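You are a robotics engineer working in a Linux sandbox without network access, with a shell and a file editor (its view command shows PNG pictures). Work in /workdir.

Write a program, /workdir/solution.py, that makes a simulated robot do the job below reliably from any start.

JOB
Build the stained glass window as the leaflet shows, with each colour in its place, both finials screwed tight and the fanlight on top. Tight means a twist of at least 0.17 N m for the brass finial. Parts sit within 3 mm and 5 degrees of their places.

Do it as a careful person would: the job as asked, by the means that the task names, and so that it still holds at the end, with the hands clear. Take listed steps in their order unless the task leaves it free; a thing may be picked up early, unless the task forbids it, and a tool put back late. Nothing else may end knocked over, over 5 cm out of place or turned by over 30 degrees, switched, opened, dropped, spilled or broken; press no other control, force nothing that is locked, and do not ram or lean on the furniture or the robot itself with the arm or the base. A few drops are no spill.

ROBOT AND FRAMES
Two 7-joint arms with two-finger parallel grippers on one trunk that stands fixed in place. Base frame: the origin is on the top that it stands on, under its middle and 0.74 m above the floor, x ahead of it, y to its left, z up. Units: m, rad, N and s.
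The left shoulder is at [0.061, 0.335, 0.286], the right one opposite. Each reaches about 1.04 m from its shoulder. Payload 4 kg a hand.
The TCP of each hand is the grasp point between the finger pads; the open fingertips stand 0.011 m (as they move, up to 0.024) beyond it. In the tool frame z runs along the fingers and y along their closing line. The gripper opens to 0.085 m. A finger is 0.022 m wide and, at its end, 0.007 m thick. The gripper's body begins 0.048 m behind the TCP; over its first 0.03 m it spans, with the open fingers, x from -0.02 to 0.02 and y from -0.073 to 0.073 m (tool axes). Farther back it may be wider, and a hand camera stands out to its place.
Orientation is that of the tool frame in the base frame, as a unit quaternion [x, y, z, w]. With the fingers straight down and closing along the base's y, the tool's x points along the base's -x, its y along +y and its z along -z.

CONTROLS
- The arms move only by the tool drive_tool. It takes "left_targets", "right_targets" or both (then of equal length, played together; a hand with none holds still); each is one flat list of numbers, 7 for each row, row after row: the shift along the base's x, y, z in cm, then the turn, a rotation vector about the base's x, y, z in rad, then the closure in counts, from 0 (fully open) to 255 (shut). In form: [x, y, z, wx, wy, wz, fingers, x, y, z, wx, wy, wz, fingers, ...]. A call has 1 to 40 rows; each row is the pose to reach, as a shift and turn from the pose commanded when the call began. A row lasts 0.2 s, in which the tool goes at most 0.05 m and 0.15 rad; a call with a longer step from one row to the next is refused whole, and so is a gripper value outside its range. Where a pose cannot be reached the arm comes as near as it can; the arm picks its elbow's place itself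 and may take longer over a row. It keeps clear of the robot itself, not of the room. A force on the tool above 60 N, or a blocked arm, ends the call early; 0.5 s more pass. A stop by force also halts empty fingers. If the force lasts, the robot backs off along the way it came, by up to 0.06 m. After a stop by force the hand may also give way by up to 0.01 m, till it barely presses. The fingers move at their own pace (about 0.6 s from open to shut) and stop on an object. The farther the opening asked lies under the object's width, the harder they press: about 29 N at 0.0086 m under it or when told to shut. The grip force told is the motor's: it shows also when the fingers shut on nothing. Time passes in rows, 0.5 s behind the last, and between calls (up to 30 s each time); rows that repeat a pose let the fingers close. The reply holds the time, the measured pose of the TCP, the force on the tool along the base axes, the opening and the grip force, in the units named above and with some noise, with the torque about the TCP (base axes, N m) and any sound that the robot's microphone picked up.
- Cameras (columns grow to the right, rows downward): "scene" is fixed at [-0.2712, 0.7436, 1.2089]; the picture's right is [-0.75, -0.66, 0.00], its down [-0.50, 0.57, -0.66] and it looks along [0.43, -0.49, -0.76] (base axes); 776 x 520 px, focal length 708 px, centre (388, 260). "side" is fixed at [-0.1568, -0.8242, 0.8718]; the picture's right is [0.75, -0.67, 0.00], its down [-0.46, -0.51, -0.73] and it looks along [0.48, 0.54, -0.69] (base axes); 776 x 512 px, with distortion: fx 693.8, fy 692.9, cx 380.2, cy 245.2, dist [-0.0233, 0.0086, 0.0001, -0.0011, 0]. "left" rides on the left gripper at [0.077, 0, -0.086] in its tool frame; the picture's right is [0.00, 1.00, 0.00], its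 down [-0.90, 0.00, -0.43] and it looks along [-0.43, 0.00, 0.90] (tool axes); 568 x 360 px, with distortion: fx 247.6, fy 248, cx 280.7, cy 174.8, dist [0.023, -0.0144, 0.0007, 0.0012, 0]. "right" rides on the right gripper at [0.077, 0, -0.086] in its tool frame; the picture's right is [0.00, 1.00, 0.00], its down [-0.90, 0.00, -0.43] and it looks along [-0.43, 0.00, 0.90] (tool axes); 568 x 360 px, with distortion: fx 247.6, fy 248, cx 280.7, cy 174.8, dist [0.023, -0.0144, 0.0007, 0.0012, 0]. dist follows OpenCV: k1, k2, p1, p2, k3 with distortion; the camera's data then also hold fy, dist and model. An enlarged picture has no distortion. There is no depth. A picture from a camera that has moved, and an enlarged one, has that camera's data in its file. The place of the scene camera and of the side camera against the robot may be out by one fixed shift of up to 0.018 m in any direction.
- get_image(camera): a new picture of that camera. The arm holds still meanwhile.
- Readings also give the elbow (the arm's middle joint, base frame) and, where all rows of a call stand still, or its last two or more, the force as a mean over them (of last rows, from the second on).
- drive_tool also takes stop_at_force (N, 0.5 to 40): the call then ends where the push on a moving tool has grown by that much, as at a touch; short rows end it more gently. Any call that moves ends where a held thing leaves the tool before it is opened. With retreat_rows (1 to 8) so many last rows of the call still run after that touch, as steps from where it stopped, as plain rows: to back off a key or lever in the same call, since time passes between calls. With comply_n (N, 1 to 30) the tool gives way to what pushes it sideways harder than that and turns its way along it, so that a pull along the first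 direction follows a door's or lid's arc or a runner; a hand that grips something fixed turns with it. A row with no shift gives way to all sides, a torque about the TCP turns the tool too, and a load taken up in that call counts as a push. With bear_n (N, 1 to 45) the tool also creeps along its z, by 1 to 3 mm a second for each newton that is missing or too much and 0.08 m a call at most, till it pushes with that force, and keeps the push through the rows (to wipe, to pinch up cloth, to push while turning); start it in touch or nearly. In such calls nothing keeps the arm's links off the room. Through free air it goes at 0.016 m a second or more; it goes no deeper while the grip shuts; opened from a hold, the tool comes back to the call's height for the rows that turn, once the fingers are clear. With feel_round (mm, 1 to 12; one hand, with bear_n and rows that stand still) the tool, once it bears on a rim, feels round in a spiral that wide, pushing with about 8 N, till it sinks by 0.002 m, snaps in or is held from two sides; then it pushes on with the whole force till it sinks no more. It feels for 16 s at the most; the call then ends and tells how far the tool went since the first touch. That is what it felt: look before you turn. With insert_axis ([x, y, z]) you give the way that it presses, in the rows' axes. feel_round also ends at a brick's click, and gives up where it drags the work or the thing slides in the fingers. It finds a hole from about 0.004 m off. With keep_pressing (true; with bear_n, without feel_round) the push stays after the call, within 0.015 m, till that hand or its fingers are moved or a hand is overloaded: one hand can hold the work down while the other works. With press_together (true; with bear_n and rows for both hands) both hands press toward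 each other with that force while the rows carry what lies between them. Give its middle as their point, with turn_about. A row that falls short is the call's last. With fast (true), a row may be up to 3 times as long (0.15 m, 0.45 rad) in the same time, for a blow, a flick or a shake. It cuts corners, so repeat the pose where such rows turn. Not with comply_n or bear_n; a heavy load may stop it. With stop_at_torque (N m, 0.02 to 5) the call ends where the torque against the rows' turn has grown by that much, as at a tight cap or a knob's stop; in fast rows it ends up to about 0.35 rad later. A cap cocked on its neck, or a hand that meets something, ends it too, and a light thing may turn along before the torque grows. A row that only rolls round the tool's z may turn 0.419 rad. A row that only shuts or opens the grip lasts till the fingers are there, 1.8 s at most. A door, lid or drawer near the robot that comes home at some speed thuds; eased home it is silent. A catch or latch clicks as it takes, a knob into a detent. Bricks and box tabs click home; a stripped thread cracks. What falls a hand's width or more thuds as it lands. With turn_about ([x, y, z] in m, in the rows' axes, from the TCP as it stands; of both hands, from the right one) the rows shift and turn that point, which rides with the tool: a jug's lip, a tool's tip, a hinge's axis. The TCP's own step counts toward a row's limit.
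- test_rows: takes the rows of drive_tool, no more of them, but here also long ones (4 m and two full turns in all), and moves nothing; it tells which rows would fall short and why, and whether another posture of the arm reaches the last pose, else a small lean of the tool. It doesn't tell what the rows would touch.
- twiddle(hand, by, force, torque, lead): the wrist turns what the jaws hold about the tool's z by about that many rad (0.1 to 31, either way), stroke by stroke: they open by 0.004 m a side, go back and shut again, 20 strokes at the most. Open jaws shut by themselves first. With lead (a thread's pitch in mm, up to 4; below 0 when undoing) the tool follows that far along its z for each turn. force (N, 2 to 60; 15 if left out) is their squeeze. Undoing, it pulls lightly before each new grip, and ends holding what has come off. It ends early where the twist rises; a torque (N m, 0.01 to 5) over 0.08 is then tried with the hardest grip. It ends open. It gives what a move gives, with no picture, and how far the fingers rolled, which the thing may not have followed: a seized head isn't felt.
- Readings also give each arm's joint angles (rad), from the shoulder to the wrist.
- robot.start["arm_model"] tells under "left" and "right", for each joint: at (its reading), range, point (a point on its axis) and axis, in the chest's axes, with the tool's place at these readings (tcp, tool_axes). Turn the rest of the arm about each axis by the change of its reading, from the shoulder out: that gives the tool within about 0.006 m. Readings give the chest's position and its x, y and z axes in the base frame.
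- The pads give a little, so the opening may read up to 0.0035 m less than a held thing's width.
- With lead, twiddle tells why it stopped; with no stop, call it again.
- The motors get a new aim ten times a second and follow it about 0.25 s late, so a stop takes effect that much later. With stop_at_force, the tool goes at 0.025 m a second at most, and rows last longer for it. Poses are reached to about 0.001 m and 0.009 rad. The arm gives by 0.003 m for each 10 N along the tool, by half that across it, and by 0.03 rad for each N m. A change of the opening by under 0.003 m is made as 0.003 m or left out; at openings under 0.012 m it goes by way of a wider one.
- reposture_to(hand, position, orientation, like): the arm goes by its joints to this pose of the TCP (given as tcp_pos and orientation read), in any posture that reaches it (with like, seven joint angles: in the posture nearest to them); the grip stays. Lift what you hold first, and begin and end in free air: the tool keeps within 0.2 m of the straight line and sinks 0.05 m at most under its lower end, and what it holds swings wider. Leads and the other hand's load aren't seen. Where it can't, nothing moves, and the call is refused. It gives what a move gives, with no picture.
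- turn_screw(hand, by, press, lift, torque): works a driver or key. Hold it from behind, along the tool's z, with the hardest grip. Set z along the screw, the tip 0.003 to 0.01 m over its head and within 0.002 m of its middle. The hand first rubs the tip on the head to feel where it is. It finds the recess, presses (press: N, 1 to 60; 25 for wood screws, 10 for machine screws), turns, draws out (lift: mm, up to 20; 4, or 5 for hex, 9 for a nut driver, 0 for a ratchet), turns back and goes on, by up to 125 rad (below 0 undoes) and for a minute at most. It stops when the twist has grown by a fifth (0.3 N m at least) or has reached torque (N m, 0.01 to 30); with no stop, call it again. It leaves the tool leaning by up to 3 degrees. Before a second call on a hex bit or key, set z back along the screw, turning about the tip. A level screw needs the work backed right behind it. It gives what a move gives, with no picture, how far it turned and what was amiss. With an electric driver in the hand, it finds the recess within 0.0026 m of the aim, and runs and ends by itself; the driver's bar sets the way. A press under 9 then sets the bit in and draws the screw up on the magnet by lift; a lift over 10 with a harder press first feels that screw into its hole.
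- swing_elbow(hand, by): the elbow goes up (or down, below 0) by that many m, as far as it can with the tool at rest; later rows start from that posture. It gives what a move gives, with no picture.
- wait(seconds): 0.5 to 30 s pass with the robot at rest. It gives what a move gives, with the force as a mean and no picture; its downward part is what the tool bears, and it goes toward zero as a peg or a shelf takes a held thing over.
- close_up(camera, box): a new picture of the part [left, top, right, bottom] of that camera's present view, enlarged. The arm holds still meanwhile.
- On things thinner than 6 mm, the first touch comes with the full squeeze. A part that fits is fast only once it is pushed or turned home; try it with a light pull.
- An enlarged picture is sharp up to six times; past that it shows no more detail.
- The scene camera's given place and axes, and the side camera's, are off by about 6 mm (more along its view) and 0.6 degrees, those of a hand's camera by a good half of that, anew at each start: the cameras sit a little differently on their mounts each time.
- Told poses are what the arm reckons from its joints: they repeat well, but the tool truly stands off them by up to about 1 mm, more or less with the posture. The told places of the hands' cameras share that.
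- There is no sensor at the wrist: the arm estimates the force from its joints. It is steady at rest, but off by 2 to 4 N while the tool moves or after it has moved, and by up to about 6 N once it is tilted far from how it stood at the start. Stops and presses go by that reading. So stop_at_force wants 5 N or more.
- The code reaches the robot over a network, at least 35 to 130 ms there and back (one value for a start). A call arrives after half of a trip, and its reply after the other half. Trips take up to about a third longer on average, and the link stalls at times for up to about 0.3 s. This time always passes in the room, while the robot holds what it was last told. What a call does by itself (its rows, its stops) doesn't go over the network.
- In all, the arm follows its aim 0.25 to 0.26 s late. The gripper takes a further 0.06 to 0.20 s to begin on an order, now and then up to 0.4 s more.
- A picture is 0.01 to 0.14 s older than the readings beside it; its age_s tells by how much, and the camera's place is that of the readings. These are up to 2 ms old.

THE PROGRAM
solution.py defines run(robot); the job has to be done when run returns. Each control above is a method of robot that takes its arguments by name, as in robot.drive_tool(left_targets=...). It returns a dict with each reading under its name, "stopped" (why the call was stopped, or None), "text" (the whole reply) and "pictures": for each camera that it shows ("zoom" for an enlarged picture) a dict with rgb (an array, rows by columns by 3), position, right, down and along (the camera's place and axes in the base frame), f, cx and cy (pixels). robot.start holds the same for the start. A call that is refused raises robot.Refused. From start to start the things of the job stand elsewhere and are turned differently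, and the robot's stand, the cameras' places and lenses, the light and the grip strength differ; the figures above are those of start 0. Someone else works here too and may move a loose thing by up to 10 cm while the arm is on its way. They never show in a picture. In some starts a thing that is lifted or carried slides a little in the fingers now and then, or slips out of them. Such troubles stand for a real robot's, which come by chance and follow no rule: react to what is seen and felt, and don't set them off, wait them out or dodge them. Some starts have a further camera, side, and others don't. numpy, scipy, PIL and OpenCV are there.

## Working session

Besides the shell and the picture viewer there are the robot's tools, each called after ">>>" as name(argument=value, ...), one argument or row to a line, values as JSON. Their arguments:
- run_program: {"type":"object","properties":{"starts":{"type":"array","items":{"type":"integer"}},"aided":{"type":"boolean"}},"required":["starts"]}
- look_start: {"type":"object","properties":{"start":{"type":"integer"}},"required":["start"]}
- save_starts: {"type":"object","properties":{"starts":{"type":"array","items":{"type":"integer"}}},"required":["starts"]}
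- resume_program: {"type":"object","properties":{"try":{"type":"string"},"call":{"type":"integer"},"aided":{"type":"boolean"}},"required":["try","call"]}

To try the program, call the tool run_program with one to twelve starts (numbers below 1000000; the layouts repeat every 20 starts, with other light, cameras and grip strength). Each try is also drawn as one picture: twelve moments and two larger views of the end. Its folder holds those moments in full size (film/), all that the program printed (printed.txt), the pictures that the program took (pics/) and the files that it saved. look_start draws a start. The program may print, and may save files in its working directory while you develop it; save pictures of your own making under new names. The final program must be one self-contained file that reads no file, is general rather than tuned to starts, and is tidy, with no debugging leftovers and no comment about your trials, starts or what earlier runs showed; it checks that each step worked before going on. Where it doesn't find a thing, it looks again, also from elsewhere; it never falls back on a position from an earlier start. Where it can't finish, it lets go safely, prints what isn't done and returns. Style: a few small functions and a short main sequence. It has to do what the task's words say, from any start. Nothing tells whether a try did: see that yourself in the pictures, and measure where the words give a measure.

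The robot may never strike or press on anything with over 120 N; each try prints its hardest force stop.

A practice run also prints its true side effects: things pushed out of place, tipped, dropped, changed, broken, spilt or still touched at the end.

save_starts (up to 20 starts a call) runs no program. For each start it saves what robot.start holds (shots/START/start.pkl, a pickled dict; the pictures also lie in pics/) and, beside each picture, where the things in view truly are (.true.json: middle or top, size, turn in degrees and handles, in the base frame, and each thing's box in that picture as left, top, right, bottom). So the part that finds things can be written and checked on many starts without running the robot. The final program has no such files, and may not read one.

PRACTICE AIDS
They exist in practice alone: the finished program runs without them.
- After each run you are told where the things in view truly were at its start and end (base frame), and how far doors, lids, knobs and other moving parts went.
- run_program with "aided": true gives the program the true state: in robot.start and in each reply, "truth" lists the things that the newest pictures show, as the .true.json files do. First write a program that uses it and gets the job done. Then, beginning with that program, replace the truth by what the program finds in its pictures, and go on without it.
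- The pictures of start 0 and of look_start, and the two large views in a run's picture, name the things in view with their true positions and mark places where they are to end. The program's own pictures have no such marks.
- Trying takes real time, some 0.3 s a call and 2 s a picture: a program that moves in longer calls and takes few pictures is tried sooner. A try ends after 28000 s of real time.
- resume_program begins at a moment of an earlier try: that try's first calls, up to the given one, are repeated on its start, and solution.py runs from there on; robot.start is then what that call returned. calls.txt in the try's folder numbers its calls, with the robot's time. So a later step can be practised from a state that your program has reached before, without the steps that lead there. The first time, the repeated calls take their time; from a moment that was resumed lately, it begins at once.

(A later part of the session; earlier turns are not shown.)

View /workdir/tmp/a.png

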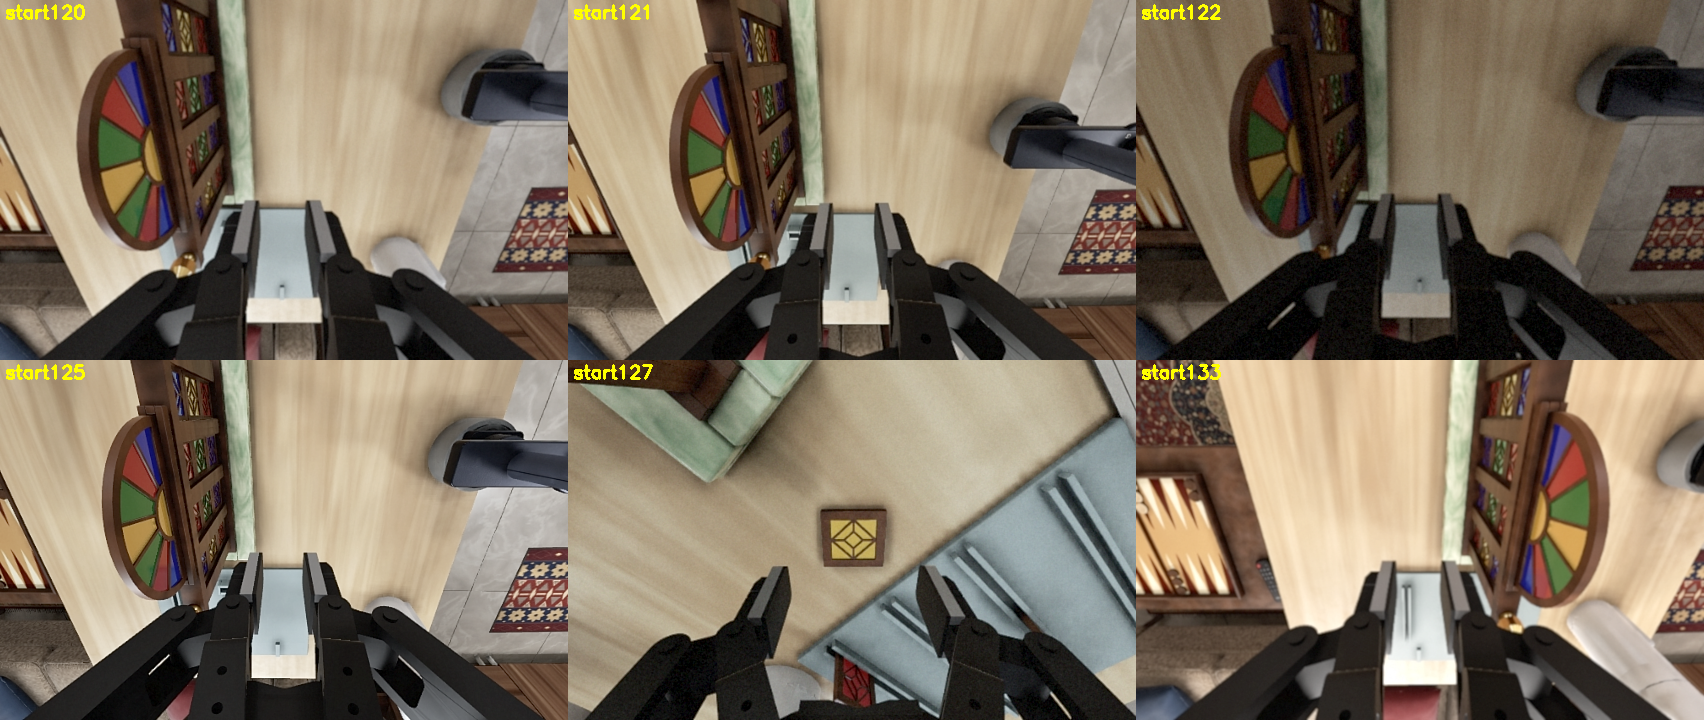

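```bash
cd /workdir && cat src/4_arm.py src/5_bench.py
```

```text
# ---------------------------------------------------------------- arms

WRIST = (0, 0, -310)      # in the tool frame


class Mishap(Exception):
    """Something isn't as expected, and the table has to be looked over anew."""


def hand_pose(position, yaw, pitch=0.0):
    """Fingers down, then leaned away from the camera by pitch; at yaw 0 the camera is on the robot's side."""
    return shift(*position) @ turn(z=yaw) @ turn(y=180 - pitch)


def fingertip(width):
    """How far the fingertips stand beyond the TCP at an opening."""
    return 24 - 13 * (width / 85) ** 2


def fingers(width, margin=0.0):
    """The moving solids of a gripper in its tool frame."""
    inner, tip, solids = width / 2, fingertip(width), []
    for side in (-1, 1):
        def cut(z, x, near, far):
            return box(x + margin, (side * (near - margin / 3), side * (far + margin)), (z,))
        solids += [np.vstack([cut(tip + margin / 3, 11, inner, inner + 7), cut(tip - 40, 11, inner, inner + 15)]),
                   np.vstack([cut(tip - 40, 11, inner, inner + 15), cut(tip - 54, 19.5, inner, inner + 22),
                              cut(-60, 19.5, inner / 3, 55 + inner / 3), cut(-78, 19.5, 0, 65 + inner / 5)])]
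    return solids


@functools.cache
def hand_shape(width):
    """A gripper at an opening, with its camera and the wrist behind it."""
    camera = np.vstack([carry(shift(77, 0, -86) @ turn(y=-25.5), box(26, 26, (-32, 3))), box((30, 40), 15, (-135, -120))])
    return Shape(*fingers(width), box(20, 36, (-78, -48)), lathe((39, -78), (39, -140)),
                 lathe((48, -140), (60, -370)), camera, spacing=6)


def hand_at(pose, width):
    return Part("hand", pose, shape=hand_shape(round(width)))


class Arm:
    def __init__(self, robot, name):
        self.robot, self.name, self.side = robot, name, 1 if name == "left" else -1
        self.shoulder = np.array([61.0, 335.0 * self.side, 286.0])
        self.camera_error, self.closure, self.held = np.eye(4), 0, None
        self.read(robot.start)
        self.aim = self.pose

    def read(self, reply):
        position, orientation = (reply[f"{self.name}_{key}"] for key in ("tcp_pos", "orientation"))
        self.pose = pose_of(1000 * np.array(position), Rotation.from_quat(orientation))
        self.width, self.joints = 1000 * reply[self.name + "_grip_width"], reply[self.name + "_joint angles"]
        self.elbow = 1000 * np.array(reply[self.name + "_elbow"])
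        return reply

    def rows(self, poses):
        steps = [gap(self.aim, pose) for pose in poses]
        return {self.name + "_targets": [float(n) for way, spin in steps for n in (*way / 10, *spin, self.closure)]}

    def posture(self, pose):
        """For a pose: how far the wrist is from the shoulder, its bearing, and how far the hand is wound on."""
        wrist = carry(pose, WRIST) - self.shoulder
        bearing = np.degrees(np.arctan2(wrist[1], wrist[0]))
        return norm(wrist), bearing, (np.degrees(np.arctan2(-pose[0, 1], pose[1, 1])) - bearing) % 360

    def may_reach(self, pose):
        """Whether a pose is in reach with the elbow up, and not so far across that the arm must dodge the trunk."""
        distance, bearing, winding = self.posture(pose)
        return 240 < distance < 740 and 5 < winding < 350 and bearing * self.side > -70

    def way(self, start, goal, height, upright=False):
        """Up to a height, across and down, with the hand turning the way round that the wrist allows."""
        first, last = (shift(z=max(height - pose[2, 3], 0)) @ pose for pose in (start, goal))
        yaw = sum(self.posture(last)[1:]) - sum(self.posture(first)[1:])
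        half = Rotation.from_euler("z", yaw / 2, degrees=True)
        way, spin = gap(turned(first, half), turned(last, half.inv()))
        middle = shift(*way / 2) @ turned(first, Rotation.from_rotvec(spin / 2) * half)
        if upright:
            middle = turned(middle, Rotation.align_vectors([(0, 0, -1)], [middle[:3, 2]])[0])
        return [first, *[middle] * int(upright or abs(yaw) > 150), last, goal]

    def reaches(self, *path):
        for stride in (1, 1.5, 2.2, 3.3, 5, 8):
            poses = [pose for a, b in zip((self.aim, *path), path) for pose in between(a, b, 40 * stride, 0.13 * stride)]
            if len(poses) <= 40:
                break
        try:
            return "every row is in reach" in self.robot.test_rows(**self.rows(poses))["text"]
        except self.robot.Refused:
            return False

    def move(self, goal, **options):
        """Goes straight to a pose; tells whether something stopped it on the way."""
        poses = between(self.aim, goal, 40, 0.13)
        reply = self.read(self.robot.drive_tool(**self.rows(poses), **options))
        short = bool(reply["stopped"] or "out of reach" in reply["text"])
        self.aim = self.pose if short else goal
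        if self.held and self.width < 2:
            raise Mishap(f"the {self.held} slipped out of the fingers")
        return short

    def touch(self, goal, force=7):
        """Goes gently toward a pose; tells whether it met something."""
        return self.move(goal, stop_at_force=force)

    def feel(self, goal, within):
        """Like touch, but tries on where it stops early, as one stop alone can be a jolt in the force reading."""
        return self.touch(goal) and (norm(gap(self.pose, goal)[0]) < within or self.touch(goal))

    def follow(self, *path):
        for pose in path:
            way, spin = gap(self.aim, pose)
            if (norm(way) > 0.2 or norm(spin) > 0.002) and self.move(pose) and self.touch(pose, 10):
                raise Mishap(f"the {self.name} arm was held up on its way")

    def open(self, width):
        """Sets the opening; 0 grips."""
        self.closure = max(round(255 - 3 * width), 0)
        self.read(self.robot.drive_tool(**self.rows([self.aim])))

    def twiddle(self, by, torque):
        """Screws in what is between the fingers; returns why it stopped."""
        reply = self.read(self.robot.twiddle(hand=self.name, by=by, force=15, torque=torque, lead=1.0))
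        self.aim = self.pose
        return reply["stopped"] or ""

    def park(self):
        """Rises and stands aside with the elbow up, over the table if laden; tells whether it got there."""
        rest = hand_pose((400, 300 * self.side, 450) if self.held else (300, 620 * self.side, 430), 180)
        for via in (self.aim[:2, 3], (480, 200 * self.side), (480, 420 * self.side)):
            if norm(gap(self.pose, rest)[0]) > 10:
                self.move(shift(*via - self.aim[:2, 3], max(rest[2, 3] - self.aim[2, 3], 0)) @ self.aim)
                with contextlib.suppress(self.robot.Refused):
                    reply = self.read(self.robot.reposture_to(
                        hand=self.name, position=(rest[:3, 3] / 1000).tolist(), like=[-0.6, 0.2, 0.0, 1.25, 0.0, 1.7, 0.8],
                        orientation=Rotation.from_matrix(rest[:3, :3]).as_quat().tolist()))
                    self.aim = self.pose if reply["stopped"] else rest
        return norm(gap(self.pose, rest)[0]) <= 10

    def raise_elbow(self):
        """Brings the elbow back over the line from shoulder to wrist, where the forearm is clear of everything."""
        normal = np.cross(self.elbow - self.shoulder, carry(self.pose, WRIST) - self.shoulder)
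        if abs(normal[2]) > 0.4 * norm(normal):
            with contextlib.suppress(self.robot.Refused):
                self.read(self.robot.swing_elbow(hand=self.name, by=0.3))

    def is_wound_up(self):
        """Whether the upper arm's joints have drifted round."""
        return abs(self.joints[0]) > 2 or abs(self.joints[2]) > 1.5

    def look(self):
        return View(self.robot.get_image(camera=self.name)["pictures"][self.name], self)


# ---------------------------------------------------------------- the table

PATTERN = (("red", "blue", "blue", "red"), ("yellow", "green", "green", "yellow"), ("blue", "red", "red", "blue"))
ROBOT = Shape(lathe((65, 0), (65, 700)), *[lathe(*rings, y=y) + (60, 0, 0) for y in (-335, 335)
                                           for rings in (((50, 0), (50, 200)), ((75, 200), (75, 360)))], spacing=12)
HOLDERS = {"bar": Shape(box(14, 14, (0, 22)), spacing=8), "pane": Shape(box(8, 40, (0, 18)), spacing=8),
           "fanlight": Shape(box(8, 70, (0, 16)), spacing=8)}


def places(frame):
    """The parts of the finished window, in the leaflet's order."""
    spots = [("bar", PITCH * k, 6, None) for k in (-1, 0, 1)]
    spots += [("pane", PITCH * (k - 1.5), SILL_TOP + 50 * row, colour)
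              for row, panes in enumerate(PATTERN) for k, colour in enumerate(panes)]
    spots += [("rail", 0, POST_TOP, None), *[("finial", POST_Y * s, RAIL_TOP, None) for s in (-1, 1)],
              ("fanlight", 0, RAIL_TOP, None)]
    return [Part(kind, shift(0, y, z), frame, colour) for kind, y, z, colour in spots]


class Bench:
    """What is known of the table: the frame, the parts built in, the loose ones and the things around."""

    def __init__(self, robot):
        self.arms = [Arm(robot, name) for name in ("left", "right")]
        self.frame, self.leaflet = Part("frame", np.eye(4)), None
        self.open_places, self.built, self.loose = places(self.frame), [], []
        self.tried, self.overview = [], []      # the plans begun for the next place; the last survey's views while they hold
        self.fixtures = [Part("robot", np.eye(4), shape=ROBOT), Part("slab", np.eye(4), self.frame)]

    def other(self, arm):
        return self.arms[arm is self.arms[0]]

    def in_sight(self, arm):
        """What may spoil an outline in an arm's pictures."""
        other = self.other(arm)
        return list(filter(None, [self.frame, self.leaflet, *self.built, *self.loose, other.held and hand_at(other.pose, other.width)]))

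    def clear(self, arm, bodies, margin, apart_from=None):
        """Whether the bodies all keep a margin from the table and the things on it."""
        things = [thing for thing in self.in_sight(arm) + self.fixtures if thing is not apart_from]
        return all(body.bottom > min(margin, 0.5) and all(separation(body, thing) > margin for thing in things) for body in bodies)

    def accept(self, place):
        """Notes that a place is filled."""
        self.loose = [part for part in self.loose if part is not self.tried[-1].part]
        self.open_places.remove(place)
        self.built.append(place)
        self.tried.clear()

    def withdraw(self, arm):
        """Parks an arm, after a step aside where the rising hand might catch under something."""
        for margin, step in itertools.product((8, 2), np.array([(0, 0), (12, 0), (-12, 0), (0, 12), (0, -12)])):
            if self.clear(arm, (hand_at(shift(*step, z) @ arm.aim, arm.width) for z in range(0, 250, 20)), margin, arm.held):
                arm.follow(shift(*step) @ arm.aim)
                break
        return arm.park()

    def use(self, arm):
        """Makes an arm ready, and gets the other one out of the way unless it holds something out."""
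        if not self.other(arm).held:
            self.withdraw(self.other(arm))
        if arm.is_wound_up():
            self.withdraw(arm)

    def routes(self, arm, start, goal, width, load=None):
        """The clear ways for a hand from one pose to another, the lowest first; load is a part and its pose in the hand."""
        def bodies(pose):
            return [hand_at(pose, width)] + ([Part(load[0].kind, pose @ load[1])] if load else [])

        def keeps(poses, margin):
            return self.clear(arm, (body for pose in poses for body in bodies(pose)), margin, load and load[0])

        margins = [margin for margin in (20, 8, 3) if keeps((start, goal), margin + 2)][:2] or [-2]
        detours = (False, True) if min(-start[2, 2], -goal[2, 2]) < 0.95 else (False,)
        for margin, upright, height in itertools.product(margins, detours, [0, *np.arange(max(start[2, 3], goal[2, 3]), 470, 30)]):
            path = arm.way(start, goal, height, upright)
            if keeps([pose for a, b in zip([start] + path, path) for pose in between(a, b, 25, 0.2)], margin):
                yield path

    def go(self, arm, goal, *onward):
        """Takes a hand, with what it holds, to a pose from which it can reach onward; tells whether there is a way."""
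        for path in self.routes(arm, arm.aim, goal, arm.width, arm.held and (arm.held, arm.held.local)):
            if arm.reaches(*path, *onward):
                for pose in (pose for a, b in zip([arm.aim] + path, path) for pose in between(a, b, 200, 0.9)):
                    arm.follow(pose)
                    arm.raise_elbow()
                return True
        return False

    def travel(self, arm, goal, *onward):
        """Goes to a pose, if need be from a fresh posture."""
        if arm.is_wound_up():
            self.withdraw(arm)
        if not (self.go(arm, goal, *onward) or self.withdraw(arm) and self.go(arm, goal, *onward)):
            raise Mishap(f"the {arm.name} arm has no clear way")


def sweep(arm, stray):
    """Pictures of an arm's half of the table, from places that stray from the usual ones by so many mm."""
    views, random = [], np.random.default_rng(stray)
    for k, y in enumerate(np.linspace(470 if arm.side > 0 else 570, 30, 9)):
        spot = np.array([(340, 220 if y < 230 else 150, 540)[k % 3], y * arm.side, 390]) + random.uniform(-1, 1, 3) * (stray, stray, 0)
        pose = hand_pose(spot, 180 - 90 * arm.side + random.uniform(-stray, stray) / 2, -15)
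        if arm.reaches(pose):
            arm.follow(pose)
            views.append(arm.look())
    arm.park()
    return views


def line_up(arm, views):
    """Shifts a hand's camera sideways until its open fingers show as each other's mirror image."""
    def shade(points):
        pixels = np.mean([view.project(carry(view.hand, points))[0] for view in views], axis=0, dtype=np.float32)
        return cv2.remap(ground, pixels[None], None, cv2.INTER_LINEAR)

    ground = np.max([view.rgb.mean(2, dtype=np.float32) for view in views], axis=0)
    ground, spots = np.minimum(ground, 0.8 * np.median(ground)), np.mgrid[11:12, 25:75:0.5, -8:12].reshape(3, -1).T
    off = min(np.arange(-10, 10, 0.2), key=lambda y: np.abs(shade(spots + (0, y, 0)) - shade(spots * (1, -1, 1) + (0, y, 0))).mean())
    arm.camera_error = arm.camera_error @ shift(x=-off)


def calibrate(arm, frame, views):
    """Looks at the empty frame from all round, which tells how the hand's camera really sits."""
    arm.follow(hand_pose(frame.pose[:3, 3] + (0, 100 * arm.side, 390), 180 - 90 * arm.side))
    for yaw, x, y in ((90, 100, -50), (90, -80, -50), (180, 40, 0), (270, -80, 50), (270, 100, 50)):
        arm.follow(hand_pose(frame.pose[:3, 3] + (x, y * arm.side, 290), 180 + (yaw - 180) * arm.side))
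        views.append(arm.look())
    arm.park()
    own = [view for view in views if view.arm is arm]
    for reach in (9, 5, 4):
        line_up(arm, own)
        quality = fit(frame, own, [], (5, 5, 0.1, 0.02, 0.02, 2), reach=reach, arm=arm)
    return quality


def find_leaflet(views, frame):
    """Of the dark patches that might be the leaflet's drawings, takes those with white paper round them."""
    def darkness(drawings):
        sheet = carry(drawings.pose @ turn(y=30), np.mgrid[0:1, -200:201:20, 20:290:20].reshape(3, -1).T)
        seen = [sample(shade, view.project(sheet[view.shows(sheet)])[0]) for view, shade in zip(views, shades)]
        return np.median([1, *np.concatenate(seen)])

    space, shades = Space(views), [colours(view)[0] for view in views]
    space.explain(frame)
    patches = enumerate(space.candidates("drawings", 6))
    rated = [(darkness(drawings) + 0.02 * k, Part("leaflet", drawings.pose)) for k, drawings in patches]
    return min(rated, key=lambda entry: entry[0], default=(0, None))[1]


def find_frame(bench, views):
    """Finds the frame and the leaflet anew."""
    space = Space(views)
    poses = [frame.pose @ turn(z=180 * (frame.pose[0, 0] < 0)) for _ in range(3) for frame in space.candidates("frame", 2)]
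    if not poses or best_fit(bench.frame, poses, views, bench.built, (5, 5, 0.1, 0.02, 0.02, 2), reach=12) < 0.2 or \
            not bench.built and min(calibrate(arm, bench.frame, views) for arm in bench.arms) < 0.6:
        raise Mishap("the frame is not found")
    bench.leaflet = find_leaflet(views, bench.frame)
    if not bench.leaflet:
        raise Mishap("the leaflet is not found")


def sits(bench, place, views, needed):
    """Whether the views show a part sitting in a place, with the needed share of its outline."""
    seen = Part(place.kind, place.local, bench.frame)
    quality = fit(seen, views, [bench.frame, *bench.built], (0.5, 0.5, 3, 1, 1, 0.3), reach=4)
    off = seen.middle - place.middle
    return quality > needed and norm(off[:2]) < 3 and -6 < off[2] < 3      # it can't sit too low, but may seem to from above


def survey(bench, stray):
    """Looks the table over and brings up to date where the loose parts are."""
    views = bench.overview = [view for arm in bench.arms for view in sweep(arm, stray)]
    if not bench.leaflet or fit(bench.frame, views, bench.built, (3, 3, 0.1, 0.02, 0.02, 1)) < 0.5:
        find_frame(bench, views)
    if bench.tried and bench.open_places[0].kind != "finial" and sits(bench, bench.open_places[0], views, 0.6):
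        bench.accept(bench.open_places[0])
    known = [bench.frame, bench.leaflet, *bench.built]
    kept = [part for part in bench.loose if part.bearer is None and identify(part, views, known + bench.loose) > 0.6]
    wanted = Counter(place.kind for place in bench.open_places) - Counter(part.kind for part in kept)
    bench.loose = kept + find_parts(views, known + kept, wanted)
    for part in bench.loose:
        if part.kind == "pane":
            part.colour = glass_colour(part, views, bench.loose)
        if part.kind in HOLDERS and part.pose[2, 2] > 0.98 and part.bottom > 2 and not bench.built and part not in kept:
            bench.fixtures.append(Part("holder", shift(z=-part.pose[2, 3]) @ part.pose, shape=HOLDERS[part.kind]))
```

```bash
cd /workdir && cat src/6_plan.py
```

```text
# ---------------------------------------------------------------- choosing a grip

# contact: where the pads meet the part, as a tool frame in its axes; width: the part's there; opening: the fingers' beforehand
Grip = namedtuple("Grip", "contact width opening")
# hand: the pose that takes the part; held: the part's pose in that hand; goal: the pose that the part is brought to
Plan = namedtuple("Plan", "arm part grip hand held goal purpose")
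HOVER = shift(z=-70)
ENTRY = {"bar": SILL_TOP, "pane": POST_TOP, "rail": 206, "finial": 204, "fanlight": 204}      # where a part meets its place


def grips(width, spots, leans, across=np.eye(4), slack=16):
    """Grips at (y, z) spots of a part, leaned about the closing line, which is the x axis of across."""
    return [Grip(shift(0, *spot) @ across @ turn(x=lean * sign) @ hand_pose((0, 0, 0), yaw), width, min(width + slack, 85))
            for lean in leans for spot in spots for sign in {1, -1 if lean else 1} for yaw in (90, 270)]


SIDEWAYS = (90, 70, 110)
BUILDING = {"bar": grips(18, [(0, 152)], (0, 15)), "pane": grips(6, [(0, 38)], (0, 15, 30, 45, 55)),
            "rail": grips(24, [(y, 15) for y in (0, 30, -30, 60, -60)], (0,)), "finial": grips(24, [(0, 18)], (0,)),
            "fanlight": grips(6, [(y, 68) for y in (0, 25, -25)], (0, 15), slack=40)}
ENDWISE = [grip for askew, aside, way in itertools.product((0, 20, -20, 40, -40), (0, 5, -5), (90, -90))
           for grip in grips(39, [(0, 19.6)], (0,), turn(x=way) @ turn(z=90 + askew) @ shift(y=aside), slack=12)]
FALLEN = {"bar": [grip for across in (np.eye(4), turn(z=90))
                  for grip in grips(18, [(0, z) for z in (90, 65, 40, 125, 155)], SIDEWAYS, across)],
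          "pane": grips(50, [(0, 13)], SIDEWAYS + (130, 145), turn(z=90)),
          "finial": grips(24, [(0, 18)], SIDEWAYS + (125, 135, 55, 150, 165)),
          "rail": [grip for a in (90, -90) for grip in grips(24, [(65, 12), (-65, 12)], (0, 20), turn(y=a))]
          + grips(24, [(60, 4), (-60, 4)], (135, 125, 150)),
          "fanlight": [grip for y, width in ((49, 79), (56, 74)) for a in (90, -90)
                       for grip in grips(width, [(y, width / 2), (-y, width / 2)], (0, 25), turn(y=a))]}
RAISING = grips(24, [(0, 18)], (45, 35, 55))      # from these a lying finial can be stood up
LAID = {"finial": [shift(z=12.5) @ turn(x=tip) @ shift(z=-19) for tip in (-90, 90, 130)],
        "bar": [shift(y=-90 * way, z=9) @ turn(x=-90 * way) @ turn(z=roll) for way in (-1, 1) for roll in (0, 90)]}


def grasp(grip, depth=12.0):
    """A part's pose in a hand whose fingertips reach so far past the contact."""
    return inv(grip.contact @ shift(z=depth - fingertip(grip.width)))


def take(part, pose, grip, tilt):
    """The hand's pose for a grip, and the part's pose in that hand; None where the fingers can't get at it.

    On the table the fingers close along a line with the given tilt, and turn the part square to it.
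    """
    if part.kind == "fanlight" and part.bearer is None and pose[2, 2] > 0.97:      # the closing fingers stand it up
        pose = turned(pose, Rotation.align_vectors([(0, 0, 1)], [pose[:3, 2]])[0])
    contact, depth = pose @ grip.contact, 12.0
    if part.bearer is None:
        closing = contact[:3, 1]
        if abs(closing[2]) > 0.6 or contact[2, 2] > -0.5:
            return None
        contact = turned(contact, Rotation.align_vectors([closing * (1, 1, 0)], [closing])[0]) @ turn(x=tilt)
        room = contact[2, 3] - np.abs(contact[2, :2]) @ (11, grip.width / 2 + 10) - part.bottom - 1
        depth = min(depth, room / -contact[2, 2])
    return (contact @ shift(z=depth - fingertip(grip.width)), grasp(grip, depth)) if depth > 1 else None


def free_spots(bench, arm):
    """Places on the bare table beside the frame."""
    return [carry(bench.frame.pose, (x, y * arm.side, 0)) for x in (130, -120, 195) for y in (60, -30, 130)]


def resting_spots(bench, arm, part):
    """Where a part may be set down, but not for the third time: on a free spot, or a finial right where it lies."""
    spots = free_spots(bench, arm) + [np.array([*part.middle[:2], max(part.bottom, 0)])] * (part.kind == "finial")
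    return [spot for spot in spots if sum(norm(plan.goal[:3, 3] - spot) < 40 for plan in bench.tried) < 2]


def release_pose(bench, arm, place, grip):
    """The lowest pose over its place to which a pane can be brought; from there it slides down its grooves."""
    for rise in range(0, int(POST_TOP - 20 - place.local[2, 3]), 5):
        if bench.clear(arm, [hand_at(place.pose @ shift(z=rise) @ inv(grasp(grip)), grip.opening)], 1):
            return place.pose @ shift(z=rise)


def held_out(arm, grip, kind, meeting):
    """The pose in which one hand offers a part to the other, both leaning toward their own sides."""
    giving, taking = grip.contact[:3, 2], BUILDING[kind][0].contact[:3, 2]
    rotation = Rotation.align_vectors([(0, 0, -1), (0, -arm.side, 0)], [giving + taking, giving - taking])[0]
    return pose_of(meeting, rotation) @ shift(*-BUILDING[kind][0].contact[:3, 3])


def can_be_taken_over(bench, plan):
    """Whether the other hand can get at a part where it is held out."""
    taker, giving = bench.other(plan.arm), hand_at(plan.goal @ inv(plan.held), plan.grip.width)
    hands = ((plan.goal @ inv(grasp(grip)), grip.opening) for grip in BUILDING[plan.part.kind])
    return any(taker.may_reach(hand) and taker.may_reach(hand @ HOVER) and separation(hand_at(hand, width), giving) > 6
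               for hand, width in hands)


def can_be_taken_again(bench, plan):
    """Whether a finial, once set down, can be taken by a grip that brings it nearer to upright."""
    part, lean = Part("finial", plan.goal), max(angle(plan.goal[:3, 2], (0, 0, 1)) - 45, 0)
    taken = filter(None, (take(part, pose, grip, 0) for grip in grips(24, [(0, 18)], [lean]) for pose in twins(part)))
    return any(all(plan.arm.may_reach(pose) and bench.clear(plan.arm, [hand_at(pose, 40)], 8, plan.part)
                   for pose in (hand, hand @ HOVER)) for hand, _ in taken)


def to_build(bench, arm, place):
    """Grips that build a part in, each with the poses that the part may be brought to."""
    if place.kind != "pane":
        return [(grip, [place.pose], "build") for grip in BUILDING[place.kind]]
    found = [(grip, [release_pose(bench, arm, place, grip)], "build") for grip in BUILDING["pane"]]
    return sorted((option for option in found if option[1][0] is not None), key=lambda option: option[1][0][2, 3])


def to_raise(bench, arm, place):
    """Grips by which a lying finial is stood up, or any other lying part is offered to the other hand."""
    if place.kind == "finial":
        return [(grip, [turn(z=yaw) for yaw in range(0, 360, 45)], "set down") for grip in RAISING]
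    meetings = carry(bench.frame.pose, [(150, 0, 200), (150, 0, 300), (60, 0, 360)])
    return [(grip, [held_out(arm, grip, place.kind, meeting)], "hand over") for meeting in meetings for grip in FALLEN[place.kind]]


def to_move(bench, arm, place):
    """Grips by which a part that lies badly is laid down anew."""
    choices = FALLEN[place.kind], ENDWISE if place.kind == "finial" else []
    return [(grip, [turn(z=90 - 90 * arm.side) @ pose], "set down")
            for choice in choices for pose in LAID.get(place.kind, []) for grip in choice]


def free_arms(bench, parts):
    """The arms that hold nothing, the one on the parts' side first."""
    return sorted((arm for arm in bench.arms if not arm.held), key=lambda arm: -arm.side * sum(part.middle[1] for part in parts))


def can_take(bench, arm, part, grip, hand, margin=1.5):
    """Whether a hand has room, with a margin, to come to a part and close on it."""
    if not (arm.may_reach(hand) and arm.may_reach(hand @ HOVER)):
        return False
    bodies = [hand_at(hand @ shift(z=-back), grip.opening) for back in (0, 20, 45, 70)] + [hand_at(hand, grip.width)]
    return bench.clear(arm, bodies, margin, part) and separation(bodies[0], part) >= 1


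def can_bring(bench, plan):
    """Whether the hand and the part have room where it is brought."""
    arm, part, last = plan.arm, plan.part, plan.goal @ inv(plan.held)
    if not arm.may_reach(last):
        return False
    if plan.purpose != "build" and not bench.clear(arm, [hand_at(pose, plan.grip.opening) for pose in (last, last @ HOVER)], 15, part):
        return False
    if plan.purpose in ("set down", "hand over") and not bench.clear(arm, [Part(part.kind, shift(z=5) @ plan.goal)], 25, part):
        return False
    if plan.purpose == "set down" and part.kind == "finial":
        return can_be_taken_again(bench, plan)
    return plan.purpose != "hand over" or can_be_taken_over(bench, plan)


def effort(plan):
    """A measure of how far a plan moves and turns the hand, and how near it takes the wrist to its stops."""
    last = plan.goal @ inv(plan.held)
    way, spin = gap(plan.hand, last)
    strain = sum(max(abs(plan.arm.posture(pose)[2] - 175) - 100, 0) for pose in (plan.hand, last))
    return norm(way) + np.degrees(norm(spin)) + 4 * strain


def carries(bench, place, parts, tight=False):
    """The ways of carrying one of the parts nearer to a place, the most direct ones first.

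    In a tight spot the fingers barely open, and may brush something.
    """
    stages = [(1, (0,), to_build), *itertools.product([None], ((0,), (20, -20)), (to_build, to_raise, to_move))]
    for (poses, tilts, options), arm in itertools.product(stages, free_arms(bench, parts)):      # at first a part keeps its facing
        for (grip, goals, purpose), part in itertools.product(options(bench, arm, place), parts):
            grip = grip._replace(opening=grip.width + 8) if tight else grip
            taken = filter(None, (take(part, pose, grip, tilt) for pose in twins(part, 30)[:poses] for tilt in tilts))
            taken = [(hand, held) for hand, held in taken if can_take(bench, arm, part, grip, hand, -4 if tight else 1.5)]
            if taken and purpose == "set down":
                goals = [shift(*spot) @ goal for spot in resting_spots(bench, arm, part) for goal in goals]
            yield from sorted((Plan(arm, part, grip, hand, held, goal, purpose) for goal in goals for hand, held in taken), key=effort)


def drags(bench, parts):
    """The ways of drawing a flat-lying part toward a free spot with the shut fingertips, last those that cross a holder."""
    for part in (part for part in parts if part.kind != "finial"):
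        top, grip = np.array([*part.middle[:2], carry(part.pose, part.shape.corners)[:, 2].max() + 8]), Grip(None, 0, 0)
        ways = sorted(((spot - top)[:2] for arm in bench.arms for spot in free_spots(bench, arm) if top[2] < 45), key=norm)
        headings = [way / norm(way) for way in ways]
        for z, arm, (x, y), yaw in itertools.product((5, 23), free_arms(bench, [part]), headings, (90, 270, 180)):
            hand = shift(*top) @ turn(-15 * y, 15 * x) @ hand_pose((0, 0, fingertip(0)), yaw)
            if can_take(bench, arm, part, grip, hand) and \
                    all(bench.clear(arm, [Part(part.kind, shift(far * x, far * y, z) @ part.pose)], far / 4, part) for far in (20, 55)):
                yield Plan(arm, part, grip, hand, inv(hand) @ part.pose, shift(55 * x, 55 * y) @ part.pose, "drag")


def in_reach(bench, plan):
    """Whether the arm, from where it is, has a way to the part and on with it."""
    arm, part, last = plan.arm, plan.part, plan.goal @ inv(plan.held)
    bench.use(arm)
    lifted, over = shift(z=40) @ plan.hand, shift(z=max(ENTRY[part.kind] - plan.goal[2, 3], 0) * (plan.purpose == "build") + 30) @ last
    coming = next(bench.routes(arm, arm.aim, plan.hand @ HOVER, plan.grip.opening), None)
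    going = coming and next(bench.routes(arm, lifted, over, plan.grip.width, None if part.bearer else (part, plan.held)), None)
    return bool(going) and arm.reaches(*coming, plan.hand, lifted, *going, last, last @ shift(z=-40))


def first_plan(bench, place, parts):
    """The best plan with room and reach.

    Where the first few are out of reach, the arms take a fresh posture. Failing any, the part is drawn out
    into the open; then a way that failed twice will do, and last a tight spot.
    """
    def failures(plan):
        return sum(norm(gap(old.hand, plan.hand)[0]) < 15 and angle(old.hand[:3, 2], plan.hand[:3, 2]) < 8 for old in bench.tried)

    usual = itertools.tee(carries(bench, place, parts), 3)
    for plans, allowed, count in ((usual[0], 1, 12), (usual[1], 1, 150), (drags(bench, parts), 1, 30),
                                  (usual[2], 99, 50), (carries(bench, place, parts, tight=True), 2, 100)):
        asked = []      # the hand's poses of the plans that were out of reach; no one of them may use up the count
        for plan in itertools.takewhile(lambda _: len(asked) < count, plans):
            repeats = sum(np.allclose(hand, plan.hand, atol=0.1) for hand in asked)
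            if repeats < 8 and failures(plan) <= allowed and can_bring(bench, plan):
                if in_reach(bench, plan):
                    return plan
                asked.append(plan.hand)
        for arm in free_arms(bench, parts):
            bench.withdraw(arm)
    raise Mishap(f"no {place} is found within reach")
```

```bash
cd /workdir && cat src/7_act.py
```

```text
# ---------------------------------------------------------------- handling parts

ENGAGED = {"bar": 12, "pane": 15, "rail": 21, "finial": 2.5, "fanlight": 5}      # by how much a part has to go past its entry
# How freely a part's pose between the pads is fitted, in mm and degrees. The camera can't tell how low the fanlight hangs.
PLAY = {"bar": (0.5, 0.4, 6, 0.15, 0.2, 0.3), "pane": (0.5, 0.7, 6, 0.7, 0.3, 0.3), "finial": (0.3, 0.7, 6, 2, 0.3, 0.3),
        "rail": (0.02, 0.02, 6, 0.02, 0.02, 0.02), "slot": (2, 4, 1, 0.02, 0.02, 0.02), "fanlight": (0.3, 1, 0.02, 0.02, 0.1, 0.1)}
# Where a part can be stood beside its place: how far across, how far toward the middle, and how high.
RIM = {"bar": (0, 18, SILL_TOP), "rail": (8, 0, 206), "finial": (0, 20, RAIL_TOP), "fanlight": (6, 0, 204)}
TIGHT = 0.25      # N m
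NUDGES = [(0, 0), (0, 1), (0, -1), (-1, 0), (1, 0), (-1, 1), (-1, -1), (1, 1), (1, -1), (0, 2), (0, -2)]


def look_round(bench, plan):
    """Pictures of a part from both sides and from where the hand sets out to take it."""
    arm, hover, views = plan.arm, plan.hand @ HOVER, []
    arm.open(plan.grip.opening)
    out = max(carry(inv(hover) @ plan.part.pose, plan.part.shape.corners)[:, 0].max() - 55, 0)      # to see a long part's end
    beside = (hover @ shift(x, y, -z) for x, y in ((out, 90), (0, -90), (out, -90), (60 + out, 0), (-60, 0)) for z in (25, 80))
    beside = (pose for pose in beside if arm.may_reach(pose) and bench.clear(arm, [hand_at(pose, arm.width)], 12))
    for pose in beside:
        if len(views) < 2 and all(norm(view.told[:3, 3] - carry(pose, (77, 0, -86))) > 70 for view in views) and bench.go(arm, pose):
            views.append(arm.look())
    bench.travel(arm, hover, plan.hand)
    return views + [arm.look()]


def square_up(bench, bar):
    """Turns a bar in its holder square to the row of holders, which tells its turn better than its outline does."""
    row = [thing.middle[:2] for thing in bench.fixtures if thing.shape is HOLDERS["bar"]]
    if len(row) > 1 and bar.pose[2, 2] > 0.98 and norm(row - bar.middle[:2], axis=1).min() < 6:
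        x, y, _ = inv(bar.pose)[:3, :2] @ max((a - b for a, b in itertools.combinations(row, 2)), key=norm)
        if abs(x) < 0.2 * abs(y):
            bar.put(bar.pose @ turn(z=-np.degrees(x / y)), None)


def measure(bench, part, views):
    """Settles a part's pose from close views; returns how sure that is."""
    others, after_mishap = bench.in_sight(views[-1].arm), bench.tried and bench.overview
    rough, quality = part.local, identify(part, views, others)
    if not after_mishap and agreement(part, views[-1:], [views[-1].hidden(part, others)]) < 0.1:
        return 0.0      # it was moved while the hand came near
    if after_mishap and quality < 0.55:      # close up, shade can blur an outline
        part.local = rough
        return identify(part, views + bench.overview, others) + 0.1
    return quality


def inspect(bench, place, parts):
    """Picks out a part for a place and makes sure of where and what it is; returns the plan for it."""
    plan, views = first_plan(bench, place, parts), []
    part = plan.part
    try:
        for _ in range(3):
            views += look_round(bench, plan)
            quality = measure(bench, part, views)
            if quality < 0.4:
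                break
            if part.kind == "bar" and not part.bearer:
                square_up(bench, part)
            before, plan = plan, first_plan(bench, place, [part])
            way, spin = gap(before.hand, plan.hand)
            if norm(way) < 10 and norm(spin) < 0.15:
                break
    finally:
        bench.tried.append(plan)
    if quality < 0.55:
        raise Mishap(f"the {part} is not where it was")
    if part.colour and glass_colour(part, views, bench.loose) not in (part.colour, None):
        raise Mishap(f"the {part} is of another colour")
    return plan


def release(arm):
    """Opens the fingers, at first just a little so that the part settles between them, and draws them back."""
    part, arm.held, width = arm.held, None, arm.width
    if part.bearer is arm:
        part.put(part.pose, None)
    arm.open(width + 4)
    arm.open(width + 16)
    arm.move(arm.aim @ HOVER)


def get_round(arm, plan):
    """Brings the open fingers round a part; tells whether they got far enough."""
    def gets_to(goal):
        return not arm.feel(goal, 6) or norm(gap(arm.pose, goal)[0]) < 6

    if hand_at(plan.hand, plan.grip.width).bottom > plan.part.bottom + 2:
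        return gets_to(plan.hand)
    if gets_to(shift(z=12) @ plan.hand) and arm.touch(shift(z=-8) @ plan.hand):      # feel for the ground
        arm.follow(shift(z=1 + fingertip(plan.grip.width) - fingertip(arm.width)) @ arm.aim)      # closing fingers reach farther
    contact = plan.hand @ plan.held @ plan.grip.contact
    return hand_at(arm.aim, plan.grip.width).bottom < contact[2, 3] + 0.5


def pick(bench, plan, lift):
    """Grips a part and lifts it by so much, or takes it over from the other hand; tells whether it did."""
    arm, part, width = plan.arm, plan.part, plan.grip.width
    arm.open(plan.grip.opening)
    bench.travel(arm, plan.hand @ HOVER, plan.hand)
    if not get_round(arm, plan):
        arm.follow(arm.aim @ HOVER)
        bench.tried.append(plan)
        return False
    arm.open(0)
    if abs(arm.width - width) > max(4.5, width / 7):
        raise Mishap(f"the fingers missed the {part}")
    giver, off = part.bearer, carry(inv(plan.hand), arm.pose[:3, 3]) * (1, 0, 1)
    part.bearer, part.local, arm.held = arm, shift(*-off) @ plan.held, part
    part.home = None if giver else part.pose
    if giver:
        release(giver)
        bench.withdraw(giver)
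        return True
    if part.kind == "bar" and part.pose[2, 2] > 0.98:      # a twisted tenon jams, and would lift the tray
        arm.follow(*[shift(*part.middle) @ turn(z=yaw) @ shift(*-part.middle) @ arm.aim for yaw in (2, -2, 0)])
    arm.follow(shift(z=lift) @ arm.aim)
    return True


def see_held(bench, arm, view):
    """Measures how a part sits in the hand, as it may have slid down in the fingers; tells whether it sits straight."""
    part, slot, height = arm.held, Part("slot", arm.held.local, arm), arm.held.middle[2]
    if part.kind == "rail" and fit(slot, [view], [], PLAY["slot"], reach=7) > 0.5:
        part.local = slot.local
    pads = carry(inv(part.local), (0, 0, fingertip(arm.width) - 12))
    poses = [shift(z=-slide) @ part.pose for slide in ((0,) if part.kind == "fanlight" else (0, 5, 10, 15))]
    seen = any(best_fit(part, poses, [view], behind, PLAY[part.kind], pivot=pads, reach=4) > 0.3
               for behind in (bench.in_sight(arm), []))
    # A pane that slides far in a leaning grip turns as well, which doesn't show edge-on.
    return seen and not (part.kind == "pane" and arm.pose[2, 2] > -0.99 and height - part.middle[2] > 7)


def set_down(bench, arm, goal):
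    """Lowers the held part until it stands, and lets go."""
    bench.travel(arm, shift(z=40) @ goal @ inv(arm.held.local))
    arm.feel(shift(z=-7) @ goal @ inv(arm.held.local), 12)
    release(arm)


def drag(bench, plan):
    """Bears on a lying part with the shut fingertips and draws it along."""
    arm, part = plan.arm, plan.part
    bench.travel(arm, plan.hand @ HOVER, plan.hand)
    arm.feel(plan.hand @ shift(z=20), 20)
    arm.move(plan.goal @ inv(part.pose) @ arm.aim, bear_n=8)
    arm.follow(arm.aim @ HOVER)
    bench.withdraw(arm)
    part.put(plan.goal, None)


def look_at_window(bench, arm, hand, *onward):
    """Takes a picture from beside the window, abreast of a pose of the hand, and measures the frame in it."""
    distance = (115, 100, 80)[len(bench.tried) % 3]      # another one for each attempt
    aside = bench.frame.pose[:3, 0] * (-distance if bench.frame.pose[0, 3] > 330 else distance)
    try:
        bench.travel(arm, shift(*aside) @ hand, *onward)
    except Mishap:
        bench.travel(arm, shift(*-aside) @ hand, *onward)
    view = arm.look()
    if fit(bench.frame, [view], bench.in_sight(arm), (1.5, 0.3, 0.2, 0.02, 0.02, 0.2), reach=4) < 0.4:
        raise Mishap("the frame is not where it was")
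    return view


def leaning(bench, place, view):
    """How far the mouth of a place is off, as the bars beside a pane lean or the rail sits with its play."""
    off, slot = np.zeros(3), Part("slot", shift(z=POST_TOP), bench.frame)
    if place.kind == "fanlight" and fit(slot, [view], [view.arm.held], (1, 1.5, 0.02, 0.02, 0.02, 0.3), reach=3) > 0.6:
        off = slot.local[:3, 3] * (1, 1, 0)
    for bar in bench.built:
        if place.kind == "pane" and bar.kind == "bar" and abs(bar.local[1, 3] - place.local[1, 3]) < PITCH:
            seen = Part("bar", bar.local, bench.frame)
            fit(seen, [view], [thing for thing in bench.in_sight(view.arm) if thing is not bar],
                (0.1, 0.1, 0.1, 1, 1, 0.1), pivot=(0, 0, 15), reach=4)
            off += carry(seen.local - bar.local, (0, 0, 174)) * (0.5, 0.5, 0)
    return off


def sound(arm, rim):
    """Stands the held part on the rim of its place, where the hand should be at this pose, to tell how low it hangs."""
    depth = 7 if arm.held.kind == "fanlight" else 15      # any deeper, and it has missed the rim
    arm.follow(shift(z=28) @ rim)
    hang = arm.pose[2, 3] + 0.5 - rim[2, 3] if arm.feel(shift(z=-depth) @ rim, depth + 4) else 0
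    arm.follow(shift(z=18) @ arm.aim)
    if hang > 20:
        raise Mishap(f"the {arm.held} meets something over its place")
    arm.held.put(shift(z=-hang) @ arm.held.pose, arm)


def lower_in(bench, arm, place, goal, nudge):
    """Measures, then feels the held part into its place; tells whether it went in."""
    def hand(x, y, z):
        return bench.frame.pose @ shift(x, place.local[1, 3] + y, z) @ inv(arm.held.local)

    entry, final = ENTRY[place.kind], (inv(bench.frame.pose) @ goal)[2, 3]
    view = look_at_window(bench, arm, hand(0, 0, entry + 30), hand(0, 0, entry + 30), hand(0, 0, final))
    if not see_held(bench, arm, view):
        raise Mishap(f"the {place} sits askew in the fingers")
    x, y, _ = leaning(bench, place, view)
    if place.kind in RIM:
        across, inward, level = RIM[place.kind]
        sound(arm, hand(x + across, y - np.copysign(inward, place.local[1, 3]), level))
    else:
        arm.follow(hand(x, y, entry + 28))
    for dx, dy in np.array(NUDGES) * nudge:
        arm.follow(hand(x + dx, y + dy, entry + 8))
        if place.kind != "pane":
            arm.touch(hand(x + dx, y + dy, final - 12))
        elif not arm.touch(hand(x + dx, y + dy, max(final, entry - 30))):
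            arm.touch(hand(0, 0, final))
        if (inv(bench.frame.pose) @ arm.held.pose)[2, 3] < entry - ENGAGED[place.kind]:
            return True
        arm.follow(shift(z=8) @ arm.aim)
    arm.follow(hand(x, y, entry + 30))
    return False


def screw_on(arm):
    """Turns the held finial down its stud; tells whether it came tight."""
    for _ in range(7):
        why = arm.twiddle(31, TIGHT)
        if "torque asked for" in why:
            arm.twiddle(0.7, TIGHT + 0.1)      # as firm as the pads allow, since the wrist's reading is coarse
            return True
        if "nothing" in why:
            break
    return False


def is_filled(bench, arm, place):
    """Looks whether a part sits in a place."""
    hand = hand_pose(carry(bench.frame.pose, (0, place.local[1, 3], 320 if place.kind in ("finial", "fanlight") else 260)), 90)
    hand = min((hand, turned(hand, Rotation.from_euler("z", np.pi))), key=lambda pose: norm(gap(arm.aim, pose)[1]))
    return sits(bench, place, [look_at_window(bench, arm, hand)], 0.3 if place.kind == "finial" else 0.45)


def install(bench, plan, place):
    """Takes a part to its place and makes sure that it sits there."""
    arm = plan.arm
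    on_stud = place.kind == "finial" and norm(plan.part.middle - place.middle) < 12
    if not pick(bench, plan, 0 if on_stud else 40):
        return
    if not on_stud and not any(lower_in(bench, arm, place, plan.goal, nudge) for nudge in (1.5, 2.2, 1.0)):
        raise Mishap(f"the {place} does not go in")
    fast = place.kind != "finial" or screw_on(arm)
    release(arm)
    if not (fast and is_filled(bench, arm, place)):
        raise Mishap(f"the {place} does not sit in its place")
    bench.accept(place)


def advance(bench, place):
    """One pick and place toward filling a place."""
    parts = [part for part in bench.loose if str(part) == str(place)]
    held = [part for part in parts if part.bearer]
    in_the_way = [part for part in parts if min(separation(part, place), separation(part, bench.frame)) < 5]
    plan, bench.overview = inspect(bench, place, held or in_the_way or parts), []
    if plan.purpose == "build":
        install(bench, plan, place)
    elif plan.purpose == "drag":
        drag(bench, plan)
    elif pick(bench, plan, 40):
        if plan.purpose == "set down":
            set_down(bench, plan.arm, plan.goal)
        else:
            bench.travel(plan.arm, plan.goal @ inv(plan.held))


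def put_away(bench, arm):
    """Sets the held part back where it was taken from, else on a free spot, else straight down."""
    part = arm.held
    goals = [shift(*spot - (*part.middle[:2], part.bottom)) @ part.pose for spot in free_spots(bench, arm)]
    for goal in goals if part.home is None else [part.home] + goals:
        with contextlib.suppress(Mishap):
            return set_down(bench, arm, goal)
        if arm.width < 2:
            return None
    arm.touch(shift(z=-part.bottom - 4) @ arm.aim)
    return release(arm)


def let_go(bench):
    """Puts down whatever the hands hold, and takes them away."""
    for arm in sorted(bench.arms, key=lambda arm: bool(arm.held)):
        if arm.held and arm.width > 2:
            put_away(bench, arm)
        arm.held = None
        arm.open(max(arm.width, 22))
        bench.withdraw(arm)
        arm.open(85)


def run(robot):
    """Fills the places one by one, and looks the table over at first and after each mishap."""
    bench, mishaps, stale = Bench(robot), 0, True
    while bench.open_places and mishaps < 25 and len(bench.tried) < 15:
        try:
            if stale:
                let_go(bench)
                survey(bench, 40 * bool(mishaps) + mishaps)
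                stale = False
            else:
                advance(bench, bench.open_places[0])
        except (Mishap, robot.Refused) as mishap:
            print(mishap)
            stale, mishaps = True, mishaps + 1
    with contextlib.suppress(Mishap, robot.Refused):
        let_go(bench)
    print("Not done: " + ", ".join(map(str, bench.open_places)) if bench.open_places else "The window is built.")
```

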